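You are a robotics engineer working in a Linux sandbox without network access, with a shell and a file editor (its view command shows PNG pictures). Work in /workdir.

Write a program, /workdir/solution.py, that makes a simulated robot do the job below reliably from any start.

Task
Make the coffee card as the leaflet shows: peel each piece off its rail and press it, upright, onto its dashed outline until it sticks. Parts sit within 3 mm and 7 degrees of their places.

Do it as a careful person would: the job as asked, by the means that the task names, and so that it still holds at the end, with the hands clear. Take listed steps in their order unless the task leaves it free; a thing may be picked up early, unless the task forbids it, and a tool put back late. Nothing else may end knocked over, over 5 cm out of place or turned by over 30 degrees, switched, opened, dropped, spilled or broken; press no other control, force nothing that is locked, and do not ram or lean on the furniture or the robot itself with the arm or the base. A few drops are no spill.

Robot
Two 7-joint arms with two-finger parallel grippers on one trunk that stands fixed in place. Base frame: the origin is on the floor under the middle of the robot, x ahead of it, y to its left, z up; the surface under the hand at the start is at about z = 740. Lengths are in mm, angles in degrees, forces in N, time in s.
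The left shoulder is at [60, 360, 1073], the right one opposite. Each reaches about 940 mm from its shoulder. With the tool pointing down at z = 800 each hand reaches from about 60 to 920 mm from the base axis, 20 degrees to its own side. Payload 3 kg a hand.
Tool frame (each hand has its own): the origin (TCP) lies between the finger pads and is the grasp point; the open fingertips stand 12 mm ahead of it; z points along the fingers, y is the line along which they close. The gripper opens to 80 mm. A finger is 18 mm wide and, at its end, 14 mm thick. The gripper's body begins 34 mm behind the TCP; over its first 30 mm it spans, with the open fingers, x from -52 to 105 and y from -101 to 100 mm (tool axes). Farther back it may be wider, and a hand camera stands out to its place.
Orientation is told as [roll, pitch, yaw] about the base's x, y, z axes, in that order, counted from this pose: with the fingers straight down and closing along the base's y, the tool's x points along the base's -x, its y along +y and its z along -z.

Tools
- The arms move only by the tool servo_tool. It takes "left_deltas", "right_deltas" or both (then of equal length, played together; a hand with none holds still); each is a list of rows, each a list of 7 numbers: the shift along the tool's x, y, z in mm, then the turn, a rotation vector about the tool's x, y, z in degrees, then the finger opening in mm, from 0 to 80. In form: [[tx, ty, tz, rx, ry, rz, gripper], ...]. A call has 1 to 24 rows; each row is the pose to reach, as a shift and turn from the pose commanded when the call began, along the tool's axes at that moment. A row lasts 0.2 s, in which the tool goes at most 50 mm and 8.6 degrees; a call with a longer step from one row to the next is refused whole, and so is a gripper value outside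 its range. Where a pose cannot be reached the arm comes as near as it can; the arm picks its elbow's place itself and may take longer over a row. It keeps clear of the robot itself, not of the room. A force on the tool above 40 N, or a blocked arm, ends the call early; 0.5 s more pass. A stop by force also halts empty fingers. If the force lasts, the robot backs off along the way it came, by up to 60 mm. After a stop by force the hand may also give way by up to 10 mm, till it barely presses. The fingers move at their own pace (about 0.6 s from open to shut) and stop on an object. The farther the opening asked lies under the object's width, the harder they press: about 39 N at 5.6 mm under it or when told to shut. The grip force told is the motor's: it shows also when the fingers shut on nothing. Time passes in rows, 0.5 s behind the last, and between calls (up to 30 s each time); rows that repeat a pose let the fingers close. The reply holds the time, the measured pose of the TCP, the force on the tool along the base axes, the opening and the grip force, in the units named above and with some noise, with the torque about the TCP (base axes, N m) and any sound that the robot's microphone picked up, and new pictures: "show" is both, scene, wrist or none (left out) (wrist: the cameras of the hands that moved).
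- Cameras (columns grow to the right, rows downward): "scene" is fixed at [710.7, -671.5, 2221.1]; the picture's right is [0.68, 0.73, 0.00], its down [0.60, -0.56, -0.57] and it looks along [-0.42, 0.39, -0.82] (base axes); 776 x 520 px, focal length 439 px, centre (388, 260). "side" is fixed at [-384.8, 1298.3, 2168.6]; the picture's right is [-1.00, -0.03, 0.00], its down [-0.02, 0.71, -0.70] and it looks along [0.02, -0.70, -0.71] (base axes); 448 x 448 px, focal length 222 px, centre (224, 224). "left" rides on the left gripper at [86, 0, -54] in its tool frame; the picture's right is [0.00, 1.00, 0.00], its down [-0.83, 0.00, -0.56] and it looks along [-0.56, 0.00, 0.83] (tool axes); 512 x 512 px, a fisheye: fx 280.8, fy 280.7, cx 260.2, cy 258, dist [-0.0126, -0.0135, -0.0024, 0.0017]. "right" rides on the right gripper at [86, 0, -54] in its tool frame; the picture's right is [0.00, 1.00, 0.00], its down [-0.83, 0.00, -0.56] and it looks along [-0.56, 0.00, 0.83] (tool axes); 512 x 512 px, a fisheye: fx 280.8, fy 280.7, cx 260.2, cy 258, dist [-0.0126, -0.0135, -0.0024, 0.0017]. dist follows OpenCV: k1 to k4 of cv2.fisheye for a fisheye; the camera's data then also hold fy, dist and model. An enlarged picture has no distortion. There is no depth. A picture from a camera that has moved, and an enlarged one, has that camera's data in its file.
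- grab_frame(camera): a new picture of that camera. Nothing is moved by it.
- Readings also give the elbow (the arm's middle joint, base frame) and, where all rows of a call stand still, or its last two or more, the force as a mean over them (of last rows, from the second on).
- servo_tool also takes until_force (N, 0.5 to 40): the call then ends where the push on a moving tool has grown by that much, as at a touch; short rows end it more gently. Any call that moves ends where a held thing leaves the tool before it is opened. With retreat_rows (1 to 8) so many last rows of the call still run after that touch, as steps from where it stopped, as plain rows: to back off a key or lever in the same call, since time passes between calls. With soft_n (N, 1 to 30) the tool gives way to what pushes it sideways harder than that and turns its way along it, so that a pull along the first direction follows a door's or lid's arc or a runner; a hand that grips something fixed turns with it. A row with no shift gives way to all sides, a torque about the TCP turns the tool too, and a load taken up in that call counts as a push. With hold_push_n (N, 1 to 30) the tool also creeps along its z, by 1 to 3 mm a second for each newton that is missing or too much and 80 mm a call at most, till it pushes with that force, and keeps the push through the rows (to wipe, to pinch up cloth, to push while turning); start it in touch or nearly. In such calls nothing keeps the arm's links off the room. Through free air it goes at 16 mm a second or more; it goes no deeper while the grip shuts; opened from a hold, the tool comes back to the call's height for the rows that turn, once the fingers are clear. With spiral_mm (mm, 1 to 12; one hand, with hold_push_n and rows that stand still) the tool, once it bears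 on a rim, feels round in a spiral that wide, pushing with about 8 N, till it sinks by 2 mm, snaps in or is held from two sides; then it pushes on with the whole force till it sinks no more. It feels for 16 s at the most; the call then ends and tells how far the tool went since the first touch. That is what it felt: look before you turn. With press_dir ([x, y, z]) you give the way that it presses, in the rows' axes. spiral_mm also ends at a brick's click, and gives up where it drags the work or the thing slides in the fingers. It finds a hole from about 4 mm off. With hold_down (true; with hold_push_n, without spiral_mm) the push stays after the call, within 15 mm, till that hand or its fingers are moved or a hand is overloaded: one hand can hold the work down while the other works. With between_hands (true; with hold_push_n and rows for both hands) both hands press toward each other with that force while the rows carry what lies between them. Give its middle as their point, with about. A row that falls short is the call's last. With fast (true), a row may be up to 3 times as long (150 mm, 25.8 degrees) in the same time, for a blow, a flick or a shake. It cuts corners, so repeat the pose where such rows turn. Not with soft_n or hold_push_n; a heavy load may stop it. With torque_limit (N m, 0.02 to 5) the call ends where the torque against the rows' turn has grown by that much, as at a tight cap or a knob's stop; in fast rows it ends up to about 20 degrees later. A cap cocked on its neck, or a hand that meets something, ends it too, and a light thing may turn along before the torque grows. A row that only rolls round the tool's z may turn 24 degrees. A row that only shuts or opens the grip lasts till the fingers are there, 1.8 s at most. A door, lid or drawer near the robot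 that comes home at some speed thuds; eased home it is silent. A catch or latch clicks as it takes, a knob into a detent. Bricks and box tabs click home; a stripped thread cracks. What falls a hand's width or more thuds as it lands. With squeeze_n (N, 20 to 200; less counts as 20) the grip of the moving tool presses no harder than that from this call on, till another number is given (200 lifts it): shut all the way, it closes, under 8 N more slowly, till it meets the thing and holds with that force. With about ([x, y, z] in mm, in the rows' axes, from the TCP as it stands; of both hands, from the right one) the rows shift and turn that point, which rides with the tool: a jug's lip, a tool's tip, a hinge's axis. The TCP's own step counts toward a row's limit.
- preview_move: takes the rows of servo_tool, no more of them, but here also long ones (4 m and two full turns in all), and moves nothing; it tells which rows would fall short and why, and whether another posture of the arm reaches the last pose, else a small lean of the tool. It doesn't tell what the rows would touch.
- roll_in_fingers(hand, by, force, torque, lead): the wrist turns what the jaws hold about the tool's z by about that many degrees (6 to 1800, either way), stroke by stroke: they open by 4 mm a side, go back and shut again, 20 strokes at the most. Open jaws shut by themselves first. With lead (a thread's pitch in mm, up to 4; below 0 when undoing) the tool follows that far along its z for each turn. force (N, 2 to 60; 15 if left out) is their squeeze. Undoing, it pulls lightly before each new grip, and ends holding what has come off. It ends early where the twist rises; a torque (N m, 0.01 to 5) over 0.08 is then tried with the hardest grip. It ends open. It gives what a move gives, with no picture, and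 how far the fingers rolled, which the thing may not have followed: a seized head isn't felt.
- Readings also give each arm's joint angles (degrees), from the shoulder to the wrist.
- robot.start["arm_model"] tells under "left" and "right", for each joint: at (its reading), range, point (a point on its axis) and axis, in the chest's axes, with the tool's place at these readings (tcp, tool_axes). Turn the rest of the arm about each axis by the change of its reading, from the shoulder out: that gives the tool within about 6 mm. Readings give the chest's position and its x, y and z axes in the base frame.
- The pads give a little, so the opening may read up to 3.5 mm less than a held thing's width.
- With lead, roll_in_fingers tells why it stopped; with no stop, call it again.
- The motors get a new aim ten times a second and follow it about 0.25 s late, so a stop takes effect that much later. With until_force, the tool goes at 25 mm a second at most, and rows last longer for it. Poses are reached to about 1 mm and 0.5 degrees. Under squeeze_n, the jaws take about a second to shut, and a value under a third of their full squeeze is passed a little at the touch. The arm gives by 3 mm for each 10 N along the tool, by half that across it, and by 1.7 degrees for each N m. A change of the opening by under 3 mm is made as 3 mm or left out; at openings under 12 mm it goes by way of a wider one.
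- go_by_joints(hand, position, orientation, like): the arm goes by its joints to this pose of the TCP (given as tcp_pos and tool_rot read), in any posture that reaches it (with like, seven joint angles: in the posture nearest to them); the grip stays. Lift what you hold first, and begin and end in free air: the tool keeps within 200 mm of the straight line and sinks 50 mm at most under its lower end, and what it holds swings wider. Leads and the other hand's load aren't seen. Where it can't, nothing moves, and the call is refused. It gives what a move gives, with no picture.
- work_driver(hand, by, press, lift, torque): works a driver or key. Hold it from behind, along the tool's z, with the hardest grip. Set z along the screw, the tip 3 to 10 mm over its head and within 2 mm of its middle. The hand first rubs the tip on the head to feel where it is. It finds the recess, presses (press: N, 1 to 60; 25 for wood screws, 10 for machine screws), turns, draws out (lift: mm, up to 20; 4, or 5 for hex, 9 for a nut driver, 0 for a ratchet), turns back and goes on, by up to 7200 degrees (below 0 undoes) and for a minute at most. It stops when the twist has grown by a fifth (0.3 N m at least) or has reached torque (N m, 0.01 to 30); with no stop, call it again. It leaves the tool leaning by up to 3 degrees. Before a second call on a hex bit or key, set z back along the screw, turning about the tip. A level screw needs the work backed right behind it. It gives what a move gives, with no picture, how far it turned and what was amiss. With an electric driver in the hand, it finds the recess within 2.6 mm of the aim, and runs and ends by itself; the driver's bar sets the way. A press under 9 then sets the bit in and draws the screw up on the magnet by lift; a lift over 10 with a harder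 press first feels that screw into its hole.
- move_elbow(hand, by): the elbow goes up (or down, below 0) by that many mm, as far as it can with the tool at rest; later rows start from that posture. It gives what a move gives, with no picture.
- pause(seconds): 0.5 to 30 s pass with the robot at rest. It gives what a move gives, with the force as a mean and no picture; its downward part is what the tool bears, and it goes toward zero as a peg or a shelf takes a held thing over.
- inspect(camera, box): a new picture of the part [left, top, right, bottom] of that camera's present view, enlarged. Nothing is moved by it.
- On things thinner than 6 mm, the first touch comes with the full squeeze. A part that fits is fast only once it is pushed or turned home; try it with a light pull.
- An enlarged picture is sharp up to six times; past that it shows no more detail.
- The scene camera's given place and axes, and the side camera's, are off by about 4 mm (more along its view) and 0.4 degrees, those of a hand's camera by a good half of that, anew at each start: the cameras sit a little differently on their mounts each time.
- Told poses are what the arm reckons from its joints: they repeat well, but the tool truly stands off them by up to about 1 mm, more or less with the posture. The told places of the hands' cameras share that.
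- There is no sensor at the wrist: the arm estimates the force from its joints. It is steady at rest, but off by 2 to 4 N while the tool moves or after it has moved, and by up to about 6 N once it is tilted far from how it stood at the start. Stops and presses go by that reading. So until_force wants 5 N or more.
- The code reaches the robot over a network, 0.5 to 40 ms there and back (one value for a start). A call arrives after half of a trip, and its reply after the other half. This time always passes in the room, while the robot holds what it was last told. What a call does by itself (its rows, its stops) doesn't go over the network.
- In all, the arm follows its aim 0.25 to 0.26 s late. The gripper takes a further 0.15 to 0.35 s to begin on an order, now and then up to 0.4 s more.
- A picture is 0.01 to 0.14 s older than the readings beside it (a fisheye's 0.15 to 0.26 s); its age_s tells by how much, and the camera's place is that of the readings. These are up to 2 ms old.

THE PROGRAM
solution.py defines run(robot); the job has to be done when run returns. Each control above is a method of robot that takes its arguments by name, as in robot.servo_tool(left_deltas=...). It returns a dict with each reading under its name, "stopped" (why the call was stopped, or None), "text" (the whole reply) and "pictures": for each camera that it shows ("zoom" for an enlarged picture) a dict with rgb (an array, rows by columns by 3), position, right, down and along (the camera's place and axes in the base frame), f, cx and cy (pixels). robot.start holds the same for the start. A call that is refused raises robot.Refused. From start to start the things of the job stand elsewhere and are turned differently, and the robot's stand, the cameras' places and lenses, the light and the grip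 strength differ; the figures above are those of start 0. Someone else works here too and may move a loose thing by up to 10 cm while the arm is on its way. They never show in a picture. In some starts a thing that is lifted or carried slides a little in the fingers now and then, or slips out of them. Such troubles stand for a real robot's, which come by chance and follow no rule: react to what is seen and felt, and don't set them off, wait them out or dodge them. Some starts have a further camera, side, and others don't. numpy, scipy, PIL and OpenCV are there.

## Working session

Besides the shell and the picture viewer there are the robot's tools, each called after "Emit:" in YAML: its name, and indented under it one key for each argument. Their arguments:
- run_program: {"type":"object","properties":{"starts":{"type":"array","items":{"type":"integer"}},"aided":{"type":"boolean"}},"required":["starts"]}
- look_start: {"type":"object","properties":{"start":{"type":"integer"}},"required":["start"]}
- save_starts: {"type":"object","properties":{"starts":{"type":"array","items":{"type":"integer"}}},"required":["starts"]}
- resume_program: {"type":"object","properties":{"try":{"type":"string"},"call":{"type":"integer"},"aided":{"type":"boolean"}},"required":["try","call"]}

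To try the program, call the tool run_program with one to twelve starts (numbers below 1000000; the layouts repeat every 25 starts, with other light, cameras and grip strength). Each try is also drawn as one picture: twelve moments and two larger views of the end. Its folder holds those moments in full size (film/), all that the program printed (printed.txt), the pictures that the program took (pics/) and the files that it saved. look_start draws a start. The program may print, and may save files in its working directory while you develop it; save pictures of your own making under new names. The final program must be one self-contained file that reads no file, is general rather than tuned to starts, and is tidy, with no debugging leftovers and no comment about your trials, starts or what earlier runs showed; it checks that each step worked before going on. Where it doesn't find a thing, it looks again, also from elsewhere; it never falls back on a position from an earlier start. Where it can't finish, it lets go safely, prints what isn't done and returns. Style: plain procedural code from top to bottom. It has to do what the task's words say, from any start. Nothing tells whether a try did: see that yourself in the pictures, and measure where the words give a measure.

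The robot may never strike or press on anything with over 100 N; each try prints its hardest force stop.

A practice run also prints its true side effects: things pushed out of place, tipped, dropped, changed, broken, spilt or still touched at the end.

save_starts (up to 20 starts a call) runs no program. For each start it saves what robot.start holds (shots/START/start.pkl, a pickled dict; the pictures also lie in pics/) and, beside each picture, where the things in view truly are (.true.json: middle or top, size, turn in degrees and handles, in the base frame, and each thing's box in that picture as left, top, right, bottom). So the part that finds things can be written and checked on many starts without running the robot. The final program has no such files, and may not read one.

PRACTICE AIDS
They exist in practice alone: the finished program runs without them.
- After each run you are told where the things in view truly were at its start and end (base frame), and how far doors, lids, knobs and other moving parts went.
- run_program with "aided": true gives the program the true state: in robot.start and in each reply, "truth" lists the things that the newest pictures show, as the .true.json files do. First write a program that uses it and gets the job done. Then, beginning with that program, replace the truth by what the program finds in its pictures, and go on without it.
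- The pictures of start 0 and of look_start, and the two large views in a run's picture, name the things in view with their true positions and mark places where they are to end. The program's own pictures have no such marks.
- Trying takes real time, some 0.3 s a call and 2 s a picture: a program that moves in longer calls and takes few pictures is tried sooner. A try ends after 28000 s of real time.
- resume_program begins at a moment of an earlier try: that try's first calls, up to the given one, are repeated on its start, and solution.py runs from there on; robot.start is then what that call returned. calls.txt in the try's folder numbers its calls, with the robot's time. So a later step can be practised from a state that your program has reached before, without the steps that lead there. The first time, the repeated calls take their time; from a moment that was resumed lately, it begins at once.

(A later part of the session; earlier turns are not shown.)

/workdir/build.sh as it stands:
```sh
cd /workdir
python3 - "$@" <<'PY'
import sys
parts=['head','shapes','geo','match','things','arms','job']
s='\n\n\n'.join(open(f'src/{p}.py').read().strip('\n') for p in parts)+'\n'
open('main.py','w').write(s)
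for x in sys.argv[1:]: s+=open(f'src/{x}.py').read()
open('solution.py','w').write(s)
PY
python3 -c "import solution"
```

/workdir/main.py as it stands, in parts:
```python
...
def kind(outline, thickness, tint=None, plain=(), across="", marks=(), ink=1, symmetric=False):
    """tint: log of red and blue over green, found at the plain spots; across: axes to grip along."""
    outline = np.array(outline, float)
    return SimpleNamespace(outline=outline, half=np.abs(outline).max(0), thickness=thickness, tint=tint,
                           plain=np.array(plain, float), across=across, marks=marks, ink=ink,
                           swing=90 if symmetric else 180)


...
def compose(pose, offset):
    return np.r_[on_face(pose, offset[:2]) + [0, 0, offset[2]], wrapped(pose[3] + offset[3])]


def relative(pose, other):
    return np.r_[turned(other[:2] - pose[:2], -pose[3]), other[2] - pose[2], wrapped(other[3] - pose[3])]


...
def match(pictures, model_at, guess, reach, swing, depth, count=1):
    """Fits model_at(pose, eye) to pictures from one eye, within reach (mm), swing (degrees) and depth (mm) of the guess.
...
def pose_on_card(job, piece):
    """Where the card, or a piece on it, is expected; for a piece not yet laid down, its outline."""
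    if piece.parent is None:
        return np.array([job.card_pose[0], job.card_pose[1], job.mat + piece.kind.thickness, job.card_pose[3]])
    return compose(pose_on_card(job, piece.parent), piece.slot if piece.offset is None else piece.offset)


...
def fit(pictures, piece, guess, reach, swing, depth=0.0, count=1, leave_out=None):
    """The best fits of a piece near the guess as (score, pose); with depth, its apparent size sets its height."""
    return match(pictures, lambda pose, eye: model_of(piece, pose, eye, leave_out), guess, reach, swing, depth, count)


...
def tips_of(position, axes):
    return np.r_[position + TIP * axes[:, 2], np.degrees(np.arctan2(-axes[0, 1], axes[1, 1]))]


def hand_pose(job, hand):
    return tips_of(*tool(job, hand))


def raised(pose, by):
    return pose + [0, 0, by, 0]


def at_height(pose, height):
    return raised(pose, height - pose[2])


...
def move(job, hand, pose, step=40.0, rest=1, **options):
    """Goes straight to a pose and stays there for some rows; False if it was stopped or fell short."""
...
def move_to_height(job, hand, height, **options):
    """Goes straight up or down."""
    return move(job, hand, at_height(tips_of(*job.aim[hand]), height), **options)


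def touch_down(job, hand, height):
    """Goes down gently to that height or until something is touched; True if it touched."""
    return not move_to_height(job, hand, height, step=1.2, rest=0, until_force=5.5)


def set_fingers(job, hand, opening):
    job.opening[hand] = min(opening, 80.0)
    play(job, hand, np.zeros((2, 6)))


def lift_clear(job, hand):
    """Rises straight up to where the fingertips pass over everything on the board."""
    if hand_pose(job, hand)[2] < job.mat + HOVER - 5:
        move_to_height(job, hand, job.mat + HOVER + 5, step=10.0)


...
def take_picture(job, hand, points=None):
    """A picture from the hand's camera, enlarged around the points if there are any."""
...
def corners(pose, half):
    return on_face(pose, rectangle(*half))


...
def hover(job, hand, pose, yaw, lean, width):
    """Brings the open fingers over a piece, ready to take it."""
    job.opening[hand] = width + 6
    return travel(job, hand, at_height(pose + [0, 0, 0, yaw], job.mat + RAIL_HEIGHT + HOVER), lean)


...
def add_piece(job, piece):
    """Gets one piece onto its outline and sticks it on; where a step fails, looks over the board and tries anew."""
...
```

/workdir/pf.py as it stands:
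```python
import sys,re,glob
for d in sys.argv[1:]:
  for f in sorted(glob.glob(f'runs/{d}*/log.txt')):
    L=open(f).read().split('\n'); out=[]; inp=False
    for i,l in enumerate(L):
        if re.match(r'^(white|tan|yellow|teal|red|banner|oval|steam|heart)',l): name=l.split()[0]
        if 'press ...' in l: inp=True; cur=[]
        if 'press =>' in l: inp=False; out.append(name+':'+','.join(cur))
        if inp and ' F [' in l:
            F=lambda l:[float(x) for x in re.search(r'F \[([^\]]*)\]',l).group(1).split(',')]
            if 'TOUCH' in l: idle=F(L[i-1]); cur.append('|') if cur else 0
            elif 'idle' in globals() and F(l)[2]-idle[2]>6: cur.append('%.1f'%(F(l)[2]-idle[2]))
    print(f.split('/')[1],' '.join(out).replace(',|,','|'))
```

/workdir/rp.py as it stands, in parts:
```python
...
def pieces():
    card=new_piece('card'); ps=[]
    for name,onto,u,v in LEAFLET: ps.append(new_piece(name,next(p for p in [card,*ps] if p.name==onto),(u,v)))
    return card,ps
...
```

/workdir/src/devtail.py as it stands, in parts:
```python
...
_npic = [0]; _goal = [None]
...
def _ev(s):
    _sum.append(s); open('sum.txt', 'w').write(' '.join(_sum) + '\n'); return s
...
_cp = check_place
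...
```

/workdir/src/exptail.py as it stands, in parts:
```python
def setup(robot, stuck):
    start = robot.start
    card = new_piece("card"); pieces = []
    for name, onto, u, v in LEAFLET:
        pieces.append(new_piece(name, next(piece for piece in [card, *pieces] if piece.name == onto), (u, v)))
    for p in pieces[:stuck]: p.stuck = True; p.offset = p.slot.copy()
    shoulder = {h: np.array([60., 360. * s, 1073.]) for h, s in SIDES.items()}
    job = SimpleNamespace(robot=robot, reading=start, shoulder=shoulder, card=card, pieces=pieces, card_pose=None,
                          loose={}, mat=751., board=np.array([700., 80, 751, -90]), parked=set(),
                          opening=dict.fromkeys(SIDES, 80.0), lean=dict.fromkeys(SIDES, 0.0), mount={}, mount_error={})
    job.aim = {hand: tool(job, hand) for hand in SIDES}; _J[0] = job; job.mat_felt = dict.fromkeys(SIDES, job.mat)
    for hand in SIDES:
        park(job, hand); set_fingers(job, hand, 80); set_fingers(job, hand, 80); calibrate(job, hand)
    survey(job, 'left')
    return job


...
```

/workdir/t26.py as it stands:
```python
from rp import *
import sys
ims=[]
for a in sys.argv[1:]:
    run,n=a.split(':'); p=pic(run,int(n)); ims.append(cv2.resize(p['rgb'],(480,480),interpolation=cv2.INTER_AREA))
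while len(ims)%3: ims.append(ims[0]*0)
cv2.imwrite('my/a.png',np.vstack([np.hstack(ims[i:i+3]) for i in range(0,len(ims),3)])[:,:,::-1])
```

```bash
cd /workdir; python3 t26.py 031:49 031:50 031:51; cat runs/031_start6/sum.txt; python3 pf.py 031
```

```text
S 
white panel l/0/0 0.0,-0.1,-0.0 P -0.0,-0.1,-0.1 
yellow cup r/180/0 0.3,0.1,0.2 P 0.4,0.1,0.1 
teal cup r/180/0 0.3,0.1,-0.4 P 0.3,0.1,-0.3 
red cup l/0/0 -0.0,0.3,-0.3 P 0.0,0.3,-0.3 
oval l/0/0 -0.4,0.2,-0.1 P -0.3,0.2,-0.1 
heart r/180/0 0.2,0.1,-0.2 P 0.2,0.1,-0.4 
heart r/180/0 0.6,0.4,1.8 P 0.6,0.3,1.7 
heart r/180/0 0.1,0.4,-0.2 P 0.1,0.4,-0.2 0.2,-0.3,-0.0
031_start6 white:29.0|29.0|27.5 yellow:26.8 teal:26.4 red:29.8 oval:29.9 heart:22.8 heart:25.8 heart:26.8
```

View /workdir/my/a.png

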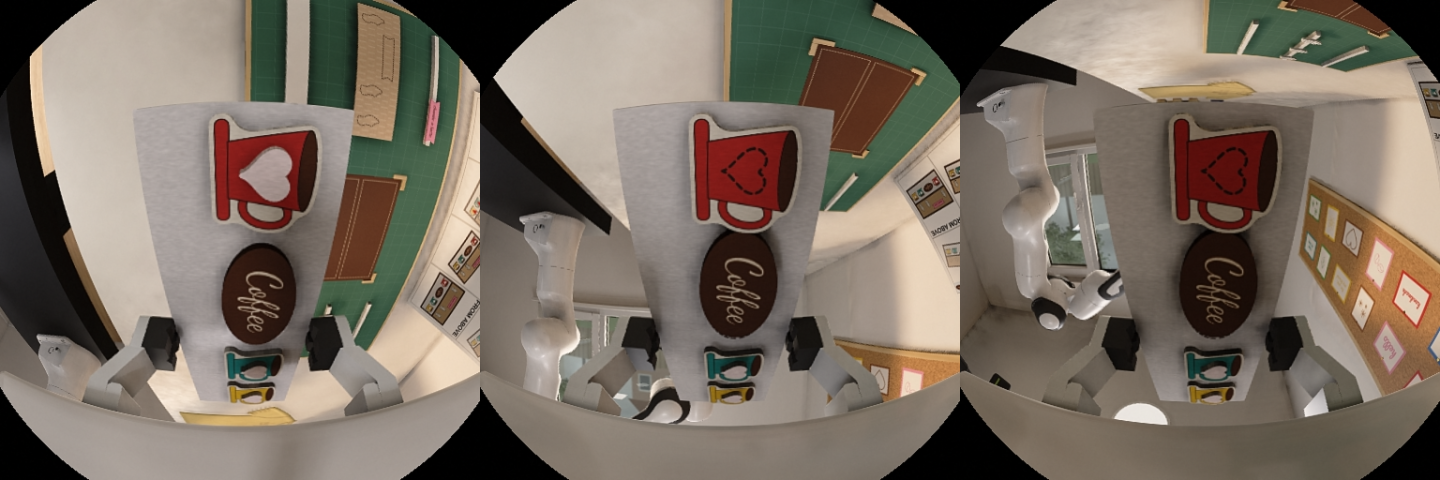

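```bash
cd /workdir; cat > pp.py <<'E'
import sys,re,glob,numpy as np
F=lambda l:np.array([float(x) for x in re.search(r'F \[([^\]]*)\]',l).group(1).split(',')])
P=lambda l:np.array([float(x) for x in re.search(r'\[([^\]]*)\]',l).group(1).split(',')])
E=lambda l:np.array([float(x) for x in re.search(r'err \[([^\]]*)\]',l).group(1).split(',')])
f=sorted(glob.glob(f'runs/{sys.argv[1]}*/log.txt'),key=len)[0]
L=open(f).read().split('\n'); inp=False; name=''
T=lambda v:','.join('%.1f'%x for x in v)
for i,l in enumerate(L):
    if re.match(r'^(white|tan|yellow|teal|red|banner|oval|steam|heart)',l): name=l.split()[0]
    if 'lay_down =>' in l: print(name,'lay',T(E(L[i-1])[:3]),'TOUCH' if 'TOUCH' in L[i-1] else '','F',T(F(L[i-1])-F([x for x in L[i-8:i-1] if ' F [' in x][-1])))
    if 'press ...' in l: inp=True
    if 'press =>' in l: inp=False
    if inp and 'TOUCH' in l:
        j=i+1; out=[]
        while ' F [' in L[j]:
            out.append('[%s|%s]'%(T((P(L[j])-P(l))[:3]),T(F(L[j])-F(l))))
            if P(L[j])[2]>P(l)[2]+5: break
            j+=1
        print('   ',l.split()[1],'miss',T(E(l)[:2]),' '.join(out))
E
python3 pp.py 031; python3 pp.py 028_start6 | grep -A1 "^oval\|^banner\|^heart"
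```

```text
white lay -0.0,-0.3,0.4  F -0.2,0.6,0.0
    l miss -0.1,0.1 [0.0,0.0,-0.3|-3.6,3.2,28.5] [0.0,0.0,0.0|-0.2,0.1,0.7] [0.0,-0.1,10.5|-0.5,-1.0,-2.0]
    l miss 0.0,-0.3 [0.1,0.0,-0.3|-1.2,0.2,28.4] [-0.1,0.1,0.0|-0.5,0.6,0.2] [-0.2,0.3,10.2|0.5,-0.9,-2.0]
    l miss 0.4,0.2 [-0.3,0.1,-0.4|-2.3,3.8,28.1] [-0.4,0.1,0.0|0.3,0.7,0.7] [-0.2,-0.2,10.0|1.4,-1.3,-0.2]
yellow lay -0.1,-0.5,-0.4  F -0.5,0.1,0.0
    r miss 0.4,0.0 [-0.3,-0.1,-0.5|-0.5,-1.2,26.2] [-0.5,0.0,0.0|0.2,-0.4,0.6] [0.0,-0.5,10.5|0.2,0.2,-1.8]
teal lay 0.2,0.1,-0.2  F -0.1,0.1,0.1
    r miss -0.2,0.4 [0.0,-0.1,-0.4|0.2,-0.1,25.5] [-0.1,-0.2,0.0|0.4,0.3,0.6] [-0.1,-0.7,10.0|1.0,0.4,-1.4]
red lay 0.2,0.0,-0.5  F -2.6,0.8,-1.5
    l miss 0.1,0.1 [0.0,-0.1,-0.8|-4.3,2.5,29.7] [-0.2,-0.2,0.0|-0.2,0.0,0.5] [-0.1,0.5,10.0|-0.2,-0.7,-3.1]
oval lay -0.1,0.1,-0.2  F -0.3,0.2,-2.5
    l miss -0.3,0.1 [-0.1,0.0,-0.4|-2.7,2.6,28.7] [0.0,0.0,0.0|-0.1,0.2,0.5] [-0.3,0.0,10.1|0.3,-0.1,-2.8]
heart lay -0.1,0.3,0.5  F 0.7,0.0,-0.3
    r miss 0.4,0.1 [-0.3,0.0,-0.5|-1.2,-1.0,22.8] [-0.3,0.0,0.0|0.6,-0.1,0.2] [-0.4,-0.1,10.1|0.0,0.3,-0.5]
heart lay 0.4,0.2,0.2  F -0.1,-0.2,0.1
    r miss 0.1,0.4 [-0.1,-0.2,-0.5|-2.5,-0.4,26.1] [-0.1,-0.2,0.0|-0.1,0.2,0.6] [0.3,-0.5,10.0|0.6,-0.5,-0.4]
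heart lay 0.6,0.6,-0.1  F -0.3,-0.1,-0.7
    r miss 0.1,0.2 [0.2,-0.1,-0.6|-0.2,-0.7,25.6] [0.1,-0.1,-0.1|0.1,-0.1,0.1] [-0.4,-0.5,9.4|0.2,-0.3,-1.6]
banner lay 0.2,0.0,0.2  F -0.3,0.5,-1.0
    l miss -0.1,-0.1 [-0.1,-0.1,-0.1|-0.2,0.3,11.1] [0.0,0.0,0.0|-0.2,0.1,0.6] [-0.1,0.1,10.4|1.2,0.6,-1.2]
oval lay 0.2,-0.1,0.0  F -0.7,0.6,0.3
    l miss 0.4,-0.0 [-0.5,-0.2,-0.3|0.4,0.6,13.0] [-0.4,-0.2,-0.1|0.4,0.1,1.0] [-0.9,0.1,9.2|-1.5,0.0,-1.0]
--
heart lay 0.2,0.0,0.1  F -0.4,-0.2,0.6
    r miss 0.1,-0.4 [0.1,0.0,-0.3|-1.8,-2.0,10.8] [0.0,0.1,-0.3|-2.0,-1.1,13.5] [-0.1,0.0,0.0|0.3,0.3,0.3] [0.0,0.1,10.1|-0.8,-0.5,-1.4]
heart lay 0.1,-0.3,0.3  F -0.2,0.0,0.0
    r miss 0.7,0.3 [-0.2,0.0,-0.2|0.4,0.6,10.9] [-0.2,0.0,-0.2|0.9,-0.6,14.2] [-0.4,-0.1,0.0|-0.1,-0.2,0.5] [-0.7,-0.3,9.9|-0.6,-0.3,-1.0]
heart lay 0.4,-0.2,0.7  F 0.2,-0.3,-0.2
    r miss 0.1,-0.0 [0.0,0.0,-0.3|-1.9,-1.8,12.1] [0.0,0.0,0.0|-0.1,-0.2,0.3] [-0.1,-0.2,10.6|0.2,-0.1,-0.9]
```

```bash
cd /workdir; for r in 028_start6 029_start6 031_start6 029_start13 029_start8 029_start11; do echo -n "$r: "; grep -A2 "pick_up \.\.\." runs/$r/log.txt | grep "fit heart" | sed 's/.*\] \[\([^]]*\)\] dz.*/\1/' | cut -d, -f2 | tr '\n' ' '; echo; done; cat runs/023_start2/printed.txt | cut -c1-400; sed -n '/^def rise_test/,$p' runs/023_start2/solution.py | head -60
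```

```text
028_start6:  -112.27  -222.17  -167.24 
029_start6:  -111.34  -221.29  -166.31 
031_start6:  -112.01  -221.39  -166.93 
029_start13:  -111.47  -221.85  -166.59 
029_start8:  -112.03  -222.15  -167.0 
029_start11:  -161.53  -271.51  -216.54 
unpressed white panel -0.1: F0.7 g18 p13 | 1.4: F0.0 g18 p14 | 3.4: F0.3 g18 p15 | 5.5: F1.0 g19 p16
pressed white panel -0.1: F-0.1 g18 p19 | 0.6: F-0.3 g18 p20 | 2.8: F0.0 g18 p21 | 5.9: F-0.7 g17 p22
unpressed oval -0.3: F0.3 g17 p30 | 1.8: F-0.6 g17 p31 | 2.9: F-0.9 g18 p32 | 5.3: F-0.3 g17 p33
pressed oval -0.1: F0.3 g18 p36 | 1.1: F-0.4 g18 p37 | 3.2: F-0.9 g17 p38 | 5.4: F-0.8 g17 p39
def rise_test(job, piece, label):
    hand, g, width, pose = grip_on_card(job, piece); out = []
    for up in (0, 1.5, 3, 6):
        move(job, hand, raised(g, up), step=0.7, rest=3)
        p = take_picture(job, hand, corners(pose, piece.kind.half + 60))
        r = job.reading; out.append('%.1f: F%.1f g%.0f p%d' % (hand_pose(job, hand)[2] - g[2], r[hand + '_ft_force'][2], r[hand + '_grip_force'], _npic[0]))
    move(job, hand, raised(g, 0.3), step=1., rest=1); set_fingers(job, hand, width + 6); lift_clear(job, hand)
    print(label, piece.name, ' | '.join(out))
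    _cp(job, piece, hand)
    return hand, (g[3] - pose[3] + 90) // 180 % 2 * 180


def lay(job, piece):
    index, hand, yaw, lean = choose(job, piece); pose = job.loose[piece.name].pop(index)
    width = 2 * piece.kind.half[1 if yaw % 180 == 0 else 0]
    hover(job, hand, pose, yaw, lean, width); transfer(job, piece, pose, hand, yaw, width); check_place(job, piece, hand)


def run(robot):
    job = setup(robot, 0)
    for i in (0, 6):
        piece = job.pieces[i]; lay(job, piece)
        hand, yaw = rise_test(job, piece, 'unpressed')
        press(job, piece, hand, yaw)
        hand, yaw = rise_test(job, piece, 'pressed')
        press(job, piece, hand, yaw); _cp(job, piece, hand); piece.stuck = True
    for hand in SIDES: park(job, hand)
```

```bash
cd /workdir; grep -n "" runs/031_start6/log.txt | awk '/press \.\.\./{c++} c==5' | sed -n 1,3p | cut -c1-100; grep "check_place =>" runs/031_start6/log.txt | cut -c1-50 | tr '\n' ';'; echo; awk '$2>225 && $2<262' runs/031_start6/calls.txt | cut -d' ' -f1,2,4 | tr '\n' ';'
```

```text
294: 265.4   press ...
295: 267.6          l 2 [652.6, 75.7, 784.2, -90.0] err [-0.2, -0.4, 0.0, -0.1] F [-0.4, 0.7, -1.5] 
296: 268.4          l 1 [652.5, 77.3, 767.1, -90.0] err [-0.3, 0.0, -0.1, -0.0] F [-1.2, 0.5, -0.6] 
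  63.5   check_place => True 0.0,-0.1,-0.0; 103.7   check_place => True -0.0,-0.1,-0.1; 133.3   check_place => True 0.3,0.1,0.2; 148.2   check_place => True 0.4,0.1,0.1; 174.7   check_place => True 0.3,0.1,-0.4; 189.7   check_place => True 0.3,0.1,-0.3; 223.7   check_place => True -0.0,0.3,-0.3; 238.8   check_place => True 0.0,0.3,-0.3; 265.4   check_place => True -0.4,0.2,-0.1; 280.1   check_place => True -0.3,0.2,-0.1; 310.9   check_place => True 0.2,0.1,-0.2; 325.4   check_place => True 0.2,0.1,-0.4; 351.1   check_place => True 0.6,0.4,1.8; 365.4   check_place => True 0.6,0.3,1.7; 389.5   check_place => True 0.1,0.4,-0.2; 403.9   check_place => True 0.1,0.4,-0.2; 411.6   check_place => True 0.2,-0.3,-0.0;
137 225.8 servo_tool;138 226.7 servo_tool;139 228.1 servo_tool;140 230.0 servo_tool;141 234.4 servo_tool;142 236.3 servo_tool;143 237.4 servo_tool;144 238.8 servo_tool;145 238.8 inspect;146 242.0 servo_tool;147 242.0 inspect;148 243.3 servo_tool;149 244.2 servo_tool;150 247.7 servo_tool;151 248.6 servo_tool;152 250.0 servo_tool;153 251.0 servo_tool;154 252.3 servo_tool;155 253.4 servo_tool;156 257.0 servo_tool;157 257.0 inspect;158 259.2 servo_tool;159 260.8 servo_tool;160 260.8 inspect;
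```

```bash
cd /workdir; awk '$2>260 && $2<270' runs/031_start6/calls.txt | cut -d' ' -f1,2,4 | tr '\n' ';'; python3 - <<'E'
p='src/exptail.py'; s=open(p).read()
s=s.replace("    for p in pieces[:stuck]: p.stuck = True; p.offset = p.slot.copy()","    for p in (pieces[:stuck] if isinstance(stuck, int) else [pieces[i] for i in stuck]): p.stuck = True; p.offset = p.slot.copy()")
s+='''

PROFILE = [[(16, 2.0, 10), (0, 2.5, 0)]]
def push_profile(job, hand, spot):
    move(job, hand, raised(spot, 10), step=20.0, rest=0)
    move(job, hand, raised(spot, 3), step=4.0, rest=2)
    idle = np.array(job.reading[hand + "_ft_force"]); out = []
    touch_down(job, hand, spot[2] - 7)
    inward = job.shoulder[hand][:2] - spot[:2]
    direction = np.array([*0.29 * inward / np.linalg.norm(inward), -1, 0])
    surface = tips_of(*job.aim[hand])
    for depth, step, rest in PROFILE[0]:
        move(job, hand, surface + depth * direction, step=step, rest=rest)
        out.append('%.0f' % (job.reading[hand + "_ft_force"][2] - idle[2]))
        if VERBOSE: print(job.reading['text'][-300:], [t for t in job.reading.get('truth', []) if 'oval' in str(t)])
    move_to_height(job, hand, spot[2] + 10, step=5.0, rest=0)
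    _ev('F' + ','.join(out)); _forces.append(','.join(out))
    return True
VERBOSE = False; _forces = []


def tilt_test(job, panel, tilt=38):
    pose = pose_on_card(job, panel); hand, yaw, width = 'left', 0, 56.0
    hover(job, hand, pose, yaw, 0.0, width); _cp(job, panel, hand); pose = pose_on_card(job, panel)
    g = pose.copy()
    move(job, hand, raised(g, 10), step=10.); move(job, hand, raised(g, 2), step=4.); touch_down(job, hand, g[2] - 8)
    g = at_height(g, hand_pose(job, hand)[2] + 0.1); move(job, hand, g, step=2.)
    set_fingers(job, hand, width + 2); set_fingers(job, hand, width - 4)
    held = relative(hand_pose(job, hand), pose)
    move(job, hand, raised(g, 12), step=1.5); up = g + [0, 0, 110, 0]; move(job, hand, up, step=15., rest=3)
    def look():
        now = compose(hand_pose(job, hand), held); p = take_picture(job, hand, corners(now, panel.kind.half + 15)); p['blind'] = []; r = []
        def walk(q, at):
            for c in q.children:
                if c.stuck:
                    sc, w = fit([p], c, compose(at, c.offset), 2, 3)[0]; r.append((c.name[:2], sc, w)); walk(c, compose(at, c.offset))
        walk(panel, now); return r
    a = look()
    job.lean[hand] = tilt; move(job, hand, up, rest=3); job.lean[hand] = 0; move(job, hand, up, rest=4)
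    b = look()
    print('tilt pics', _npic[0], ' '.join('%s:%.1f(%.1f>%.1f)' % (x[0], np.linalg.norm((x[2] - y[2])[:2]), x[1], y[1]) for x, y in zip(a, b)))
    move(job, hand, raised(g, 14), step=15., rest=3); touch_down(job, hand, g[2] + 0.5)
    set_fingers(job, hand, width + 6); lift_clear(job, hand)
'''
open(p,'w').write(s)
E
cat > src/exp1.py <<'E'


def run(robot):
    global push, VERBOSE
    push = push_profile; VERBOSE = True
    PROFILE[0] = [(16, 2.0, 10), (0, 2.5, 0)]
    job = setup(robot, (0, 2, 3, 4))
    add_piece(job, job.pieces[6])
    print(_forces)
    tilt_test(job, job.pieces[0])
E
sh build.sh devtail exptail exp1
```

```text
159 260.8 servo_tool;160 260.8 inspect;161 262.5 servo_tool;162 263.6 servo_tool;163 265.4 servo_tool;164 265.4 inspect;165 267.6 servo_tool;166 268.4 servo_tool;167 269.7 servo_tool;
```

Emit:
resume_program:
  try: "031_start6"
  call: 164
  aided: true

```text
start 6: the program ran to its end; ended at 340 s after 45 calls; force stops 0; side effects: none; picture: runs/032_start6/film.png
truly, at the start (base frame, mm): tan ribbed panel middle [680.0, 285.0, 760.0], turned -90.0 degrees; white lower panel middle [585.0, 285.0, 760.0], turned -90.0 degrees; red cup cutout middle [595.0, -165.0, 761.0], turned -90.0 degrees; steam cutout middle [680.0, -166.0, 761.0], turned -90.0 degrees; teal cup cutout middle [595.0, -220.0, 761.0], turned -90.0 degrees; steam cutout middle [680.0, -221.0, 761.0], turned -90.0 degrees; yellow cup cutout middle [595.0, -110.0, 761.0], turned -90.0 degrees; steam cutout middle [680.0, -111.0, 761.0], turned -90.0 degrees; oval coffee label middle [770.0, 330.0, 761.0], turned -90.0 degrees; pink greeting banner middle [770.0, 240.0, 761.0], turned -90.0 degrees; green project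 board middle [680.0, 60.0, 749.0], turned -90.0 degrees; large brown card middle [680.0, 60.0, 751.0], turned -90.0 degrees
truly, at the end (base frame, mm): tan ribbed panel middle [679.0, 285.0, 760.0], turned -90.0 degrees; white lower panel middle [648.0, 60.0, 753.0], turned -90.0 degrees; red cup cutout middle [653.0, 125.0, 755.0], turned -90.0 degrees; steam cutout middle [679.0, -166.0, 761.0], turned -90.0 degrees; small heart cutout middle [759.0, -165.0, 761.0], turned -90.0 degrees; teal cup cutout middle [653.0, 32.0, 755.0], turned -90.0 degrees; steam cutout middle [679.0, -221.0, 761.0], turned -90.0 degrees; small heart cutout middle [759.0, -220.0, 761.0], turned -90.0 degrees; yellow cup cutout middle [653.0, -5.0, 755.0], turned -90.0 degrees; steam cutout middle [679.0, -111.0, 761.0], turned -90.0 degrees; small heart cutout middle [759.0, -110.0, 761.0], turned -90.0 degrees; oval coffee label middle [653.0, 79.0, 755.0], turned -90.0 degrees; pink greeting banner middle [769.0, 240.0, 761.0], turned -90.0 degrees; large brown card middle [679.0, 60.0, 751.0], turned -90.0 degrees; green project board middle [679.0, 60.0, 749.0], turned -90.0 degrees; coffee card leaflet middle [961.0, 103.0, 873.0], turned -91.0 degrees
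9.9
right_grip_force: 0.0
right_joint angles: [-6.0, -18.5, -10.7, 147.3, -4.2, 51.1, -13.5]
right_elbow: [34.8, -373.0, 1398.1]
left joints allow a turn about the tool's z of: [180.0, -210.0]
chest position: [-0.7, -0.2, 1073.0]
chest axes: [[1.0, 0.0, 0.0006], [0.0, 1.0, 0.0], [-0.0006, 0.0, 1.0]] [{'name': 'oval coffee label', 'centre': [653.0, 79.0, 755.0], 'size': [50.0, 26.0, 3.0], 'yaw': -90.0, 'tilt': 0, 'foot_top_z': [754.0, 757.0]}]
_gap: 79.9
right_grip_force: 0.1
right_joint angles: [-6.0, -18.5, -10.7, 147.3, -4.2, 51.1, -13.5]
right_elbow: [34.8, -373.0, 1398.1]
left joints allow a turn about the tool's z of: [180.0, -210.0]
chest position: [-0.1, -0.0, 1072.7]
chest axes: [[1.0, 0.0, 0.0], [0.0, 1.0, 0.0], [0.0, 0.0, 1.0]] [{'name': 'oval coffee label', 'centre': [653.0, 79.0, 755.0], 'size': [50.0, 26.0, 3.0], 'yaw': -90.0, 'tilt': 0, 'foot_top_z': [754.0, 757.0]}]
['29,1']
tilt pics 12 ye:0.6(0.7>0.7) te:0.6(0.8>0.8) re:0.5(0.7>0.7) ov:0.6(0.9>0.9)
```

```bash
cd /workdir; grep inspect runs/031_start6/calls.txt | awk '$2>270' | cut -d' ' -f1,2 | tr '\n' ';'; cat > src/exp1.py <<'E'


def run(robot):
    job = setup(robot, (0, 2, 3, 4, 6, 10))
    tilt_test(job, job.pieces[0])
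E
sh build.sh devtail exptail exp1
```

```text
173 280.1;176 288.2;186 303.4;189 306.3;193 311.0;202 325.5;204 329.0;214 343.6;217 346.7;221 351.1;230 365.4;232 368.1;242 381.9;245 384.9;249 389.5;258 403.9;261 411.7;
```

```bash
cd /workdir && ls && cat build.sh && wc -l src/*.py && cat src/exptail.py && cat src/exp1.py
```

```text
body.py
build.sh
dev.py
errs.py
lib.py
main.py
mont.py
my
pf.py
pics
pp.py
pq.py
replay.py
rp.py
runs
shapes_dev.py
shots
solution.py
src
src_019
start0
t10.py
t11.py
t12.py
t13.py
t14.py
t15.py
t16.py
t17.py
t18.py
t19.py
t2.py
t20.py
t21.py
t22.py
t23.py
t24.py
t25.py
t26.py
t27.py
t28.py
t3.py
t30.py
t31.py
t4.py
t5.py
t6.py
t7.py
t8.py
t9.py
t_pad.py
cd /workdir
python3 - "$@" <<'PY'
import sys
parts=['head','shapes','geo','match','things','arms','job']
s='\n\n\n'.join(open(f'src/{p}.py').read().strip('\n') for p in parts)+'\n'
open('main.py','w').write(s)
for x in sys.argv[1:]: s+=open(f'src/{x}.py').read()
open('solution.py','w').write(s)
PY
python3 -c "import solution"
  170 src/arms.py
   94 src/bondtail.py
   89 src/devtail.py
    5 src/exp1.py
  137 src/exptail.py
   63 src/geo.py
    9 src/head.py
  303 src/job.py
   24 src/lifttail.py
  118 src/match.py
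   96 src/shapes.py
   98 src/things.py
 1206 total


def setup(robot, stuck):
    start = robot.start
    card = new_piece("card"); pieces = []
    for name, onto, u, v in LEAFLET:
        pieces.append(new_piece(name, next(piece for piece in [card, *pieces] if piece.name == onto), (u, v)))
    for p in (pieces[:stuck] if isinstance(stuck, int) else [pieces[i] for i in stuck]): p.stuck = True; p.offset = p.slot.copy()
    shoulder = {h: np.array([60., 360. * s, 1073.]) for h, s in SIDES.items()}
    job = SimpleNamespace(robot=robot, reading=start, shoulder=shoulder, card=card, pieces=pieces, card_pose=None,
                          loose={}, mat=751., board=np.array([700., 80, 751, -90]), parked=set(),
                          opening=dict.fromkeys(SIDES, 80.0), lean=dict.fromkeys(SIDES, 0.0), mount={}, mount_error={})
    job.aim = {hand: tool(job, hand) for hand in SIDES}; _J[0] = job; job.mat_felt = dict.fromkeys(SIDES, job.mat)
    for hand in SIDES:
        park(job, hand); set_fingers(job, hand, 80); set_fingers(job, hand, 80); calibrate(job, hand)
    survey(job, 'left')
    return job


def grip_on_card(job, piece):
    pose = pose_on_card(job, piece)
    cost, hand, yaw, lean = min(ways_to_hold(job, [pose], piece.kind.across))
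    width = 2 * piece.kind.half[1 if yaw % 180 == 0 else 0]
    hover(job, hand, pose, yaw, lean, width); _cp(job, piece, hand); pose = pose_on_card(job, piece)
    g = compose(pose, np.array([0, 0, 0, yaw]))
    move(job, hand, raised(g, 10), step=10.); move(job, hand, raised(g, 2), step=4.); touch_down(job, hand, g[2] - 8)
    g = at_height(g, hand_pose(job, hand)[2] + 0.2); move(job, hand, g, step=2.)
    set_fingers(job, hand, width + 2); set_fingers(job, hand, width - 2)
    return hand, g, width, pose


def lift_test(job, piece, ups=(0, 2, 4, 8)):
    hand, g, width, pose = grip_on_card(job, piece); out = []
    for up in ups:
        move(job, hand, raised(g, up), step=1., rest=3)
        take_picture(job, hand, corners(pose, piece.kind.half + 60))
        r = job.reading; out.append('%d: z%.1f F%.1f g%.0f p%d' % (up, hand_pose(job, hand)[2] - g[2], r[hand + '_ft_force'][2], r[hand + '_grip_force'], _npic[0]))
    move(job, hand, g, step=1., rest=1); set_fingers(job, hand, width + 6); lift_clear(job, hand)
    print(piece.name, ' | '.join(out))


def shear_test(job, piece, label, steps=(0, 0.8, 1.6, 2.6, -0.8, -1.6, -2.6)):
    hand, g, width, pose = grip_on_card(job, piece); out = []; top = job.pieces[0]; base = None
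    g = raised(g, 0.2); along = turned([0, 1], g[3])
    for d in steps:
        move(job, hand, compose(g, np.array([0, d, 0, 0])), step=0.5, rest=3)
        p = take_picture(job, hand, corners(pose, piece.kind.half + 60))
        sc, q = fit([p], top, pose_on_card(job, top) if base is None else base, 4, 2, leave_out=piece)[0]
        base = q if base is None else base
        out.append('%.1f: card %.1f F%.1f' % ((hand_pose(job, hand) - g)[:2] @ along, (q - base)[:2] @ along, np.array(job.reading[hand + '_ft_force'][:2]) @ along))
    move(job, hand, g, step=1., rest=1); set_fingers(job, hand, width + 6); lift_clear(job, hand)
    print(label, piece.name, ' | '.join(out))


def nudge_test(job, piece, label, sign=1, steps=(0, 2, 2.6, 3.0, 3.4, 3.8, 4.2, 4.6, 5.0, 5.5)):
    pose = pose_on_card(job, piece)
    cost, hand, yaw, lean = min(ways_to_hold(job, [pose], piece.kind.across))
    width = 2 * piece.kind.half[1 if yaw % 180 == 0 else 0]
    hover(job, hand, pose, yaw, lean, width); _cp(job, piece, hand); pose = pose_on_card(job, piece)
    g = compose(pose, np.array([0, 0, 0, yaw]))
    move(job, hand, raised(g, 10), step=10.); move(job, hand, raised(g, 2), step=4.); touch_down(job, hand, g[2] - 8)
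    g = at_height(g, hand_pose(job, hand)[2] + 0.8); move(job, hand, g, step=2.)
    top = piece.parent if piece.parent.parent is None or piece.parent.parent.parent is None else piece.parent.parent
    base = pbase = None; along = turned([0, 1], g[3]); out = []
    if (along @ [1, 0] if abs(along[0]) > 0.5 else along[1]) < 0: sign = -sign
    along = along * sign
    for d in steps:
        move(job, hand, compose(g, np.array([0, sign * d, 0, 0])), step=0.5, rest=3)
        r = job.reading
        p = take_picture(job, hand, corners(pose, piece.kind.half + 50))
        sc, q = fit([p], top, pose_on_card(job, top) if base is None else base, 4, 2, leave_out=piece)[0]
        sc2, w = fit([p], piece, pose if pbase is None else pbase, 5, 8)[0]
        if base is None: base, pbase, f0 = q, w, np.array(r[hand + '_ft_force'][:2]) @ along
        out.append('%.1f: pc %.1f card %.1f F%.1f' % ((hand_pose(job, hand) - g)[:2] @ along, (w - pbase)[:2] @ along, (q - base)[:2] @ along, np.array(r[hand + '_ft_force'][:2]) @ along))
    move(job, hand, compose(g, np.array([0, sign * (steps[-1] - 3), 0, 0])), step=1., rest=1); lift_clear(job, hand)
    _cp(job, piece, hand)
    print(label, piece.name, np.round(along), ' | '.join(out))
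    return hand, yaw


def flip_test(job, piece):
    pose = pose_on_card(job, piece); hand, yaw, width = 'left', 0, 56.0
    hover(job, hand, pose, yaw, 0.0, width); _cp(job, piece, hand); pose = pose_on_card(job, piece)
    g = pose.copy()
    move(job, hand, raised(g, 10), step=10.); move(job, hand, raised(g, 2), step=4.); touch_down(job, hand, g[2] - 8)
    g = at_height(g, hand_pose(job, hand)[2] + 0.1); move(job, hand, g, step=2.)
    set_fingers(job, hand, width + 2); set_fingers(job, hand, width - 4)
    move(job, hand, raised(g, 12), step=1.5); up = g + [-120, 100, 230, 0]; move(job, hand, up, step=15., rest=3)
    take_picture(job, hand); n = [_npic[0]]
    for lean in (40, 80):
        job.lean[hand] = lean; move(job, hand, up, rest=5); take_picture(job, hand); n.append(_npic[0])
    print('flip', n, job.reading['left_tool_rot'], job.reading['left_finger_gap'])
    job.lean[hand] = 0; move(job, hand, up, rest=3); move(job, hand, raised(g, 14), step=15., rest=3); touch_down(job, hand, g[2] + 0.5)
    set_fingers(job, hand, width + 6); lift_clear(job, hand)


PROFILE = [[(16, 2.0, 10), (0, 2.5, 0)]]
def push_profile(job, hand, spot):
    move(job, hand, raised(spot, 10), step=20.0, rest=0)
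    move(job, hand, raised(spot, 3), step=4.0, rest=2)
    idle = np.array(job.reading[hand + "_ft_force"]); out = []
    touch_down(job, hand, spot[2] - 7)
    inward = job.shoulder[hand][:2] - spot[:2]
    direction = np.array([*0.29 * inward / np.linalg.norm(inward), -1, 0])
    surface = tips_of(*job.aim[hand])
    for depth, step, rest in PROFILE[0]:
        move(job, hand, surface + depth * direction, step=step, rest=rest)
        out.append('%.0f' % (job.reading[hand + "_ft_force"][2] - idle[2]))
        if VERBOSE: print(job.reading['text'][-300:], [t for t in job.reading.get('truth', []) if 'oval' in str(t)])
    move_to_height(job, hand, spot[2] + 10, step=5.0, rest=0)
    _ev('F' + ','.join(out)); _forces.append(','.join(out))
    return True
VERBOSE = False; _forces = []


def tilt_test(job, panel, tilt=38):
    pose = pose_on_card(job, panel); hand, yaw, width = 'left', 0, 56.0
    hover(job, hand, pose, yaw, 0.0, width); _cp(job, panel, hand); pose = pose_on_card(job, panel)
    g = pose.copy()
    move(job, hand, raised(g, 10), step=10.); move(job, hand, raised(g, 2), step=4.); touch_down(job, hand, g[2] - 8)
    g = at_height(g, hand_pose(job, hand)[2] + 0.1); move(job, hand, g, step=2.)
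    set_fingers(job, hand, width + 2); set_fingers(job, hand, width - 4)
    held = relative(hand_pose(job, hand), pose)
    move(job, hand, raised(g, 12), step=1.5); up = g + [0, 0, 110, 0]; move(job, hand, up, step=15., rest=3)
    def look():
        now = compose(hand_pose(job, hand), held); p = take_picture(job, hand, corners(now, panel.kind.half + 15)); p['blind'] = []; r = []
        def walk(q, at):
            for c in q.children:
                if c.stuck:
                    sc, w = fit([p], c, compose(at, c.offset), 2, 3)[0]; r.append((c.name[:2], sc, w)); walk(c, compose(at, c.offset))
        walk(panel, now); return r
    a = look()
    job.lean[hand] = tilt; move(job, hand, up, rest=3); job.lean[hand] = 0; move(job, hand, up, rest=4)
    b = look()
    print('tilt pics', _npic[0], ' '.join('%s:%.1f(%.1f>%.1f)' % (x[0], np.linalg.norm((x[2] - y[2])[:2]), x[1], y[1]) for x, y in zip(a, b)))
    move(job, hand, raised(g, 14), step=15., rest=3); touch_down(job, hand, g[2] + 0.5)
    set_fingers(job, hand, width + 6); lift_clear(job, hand)


def run(robot):
    job = setup(robot, (0, 2, 3, 4, 6, 10))
    tilt_test(job, job.pieces[0])
```

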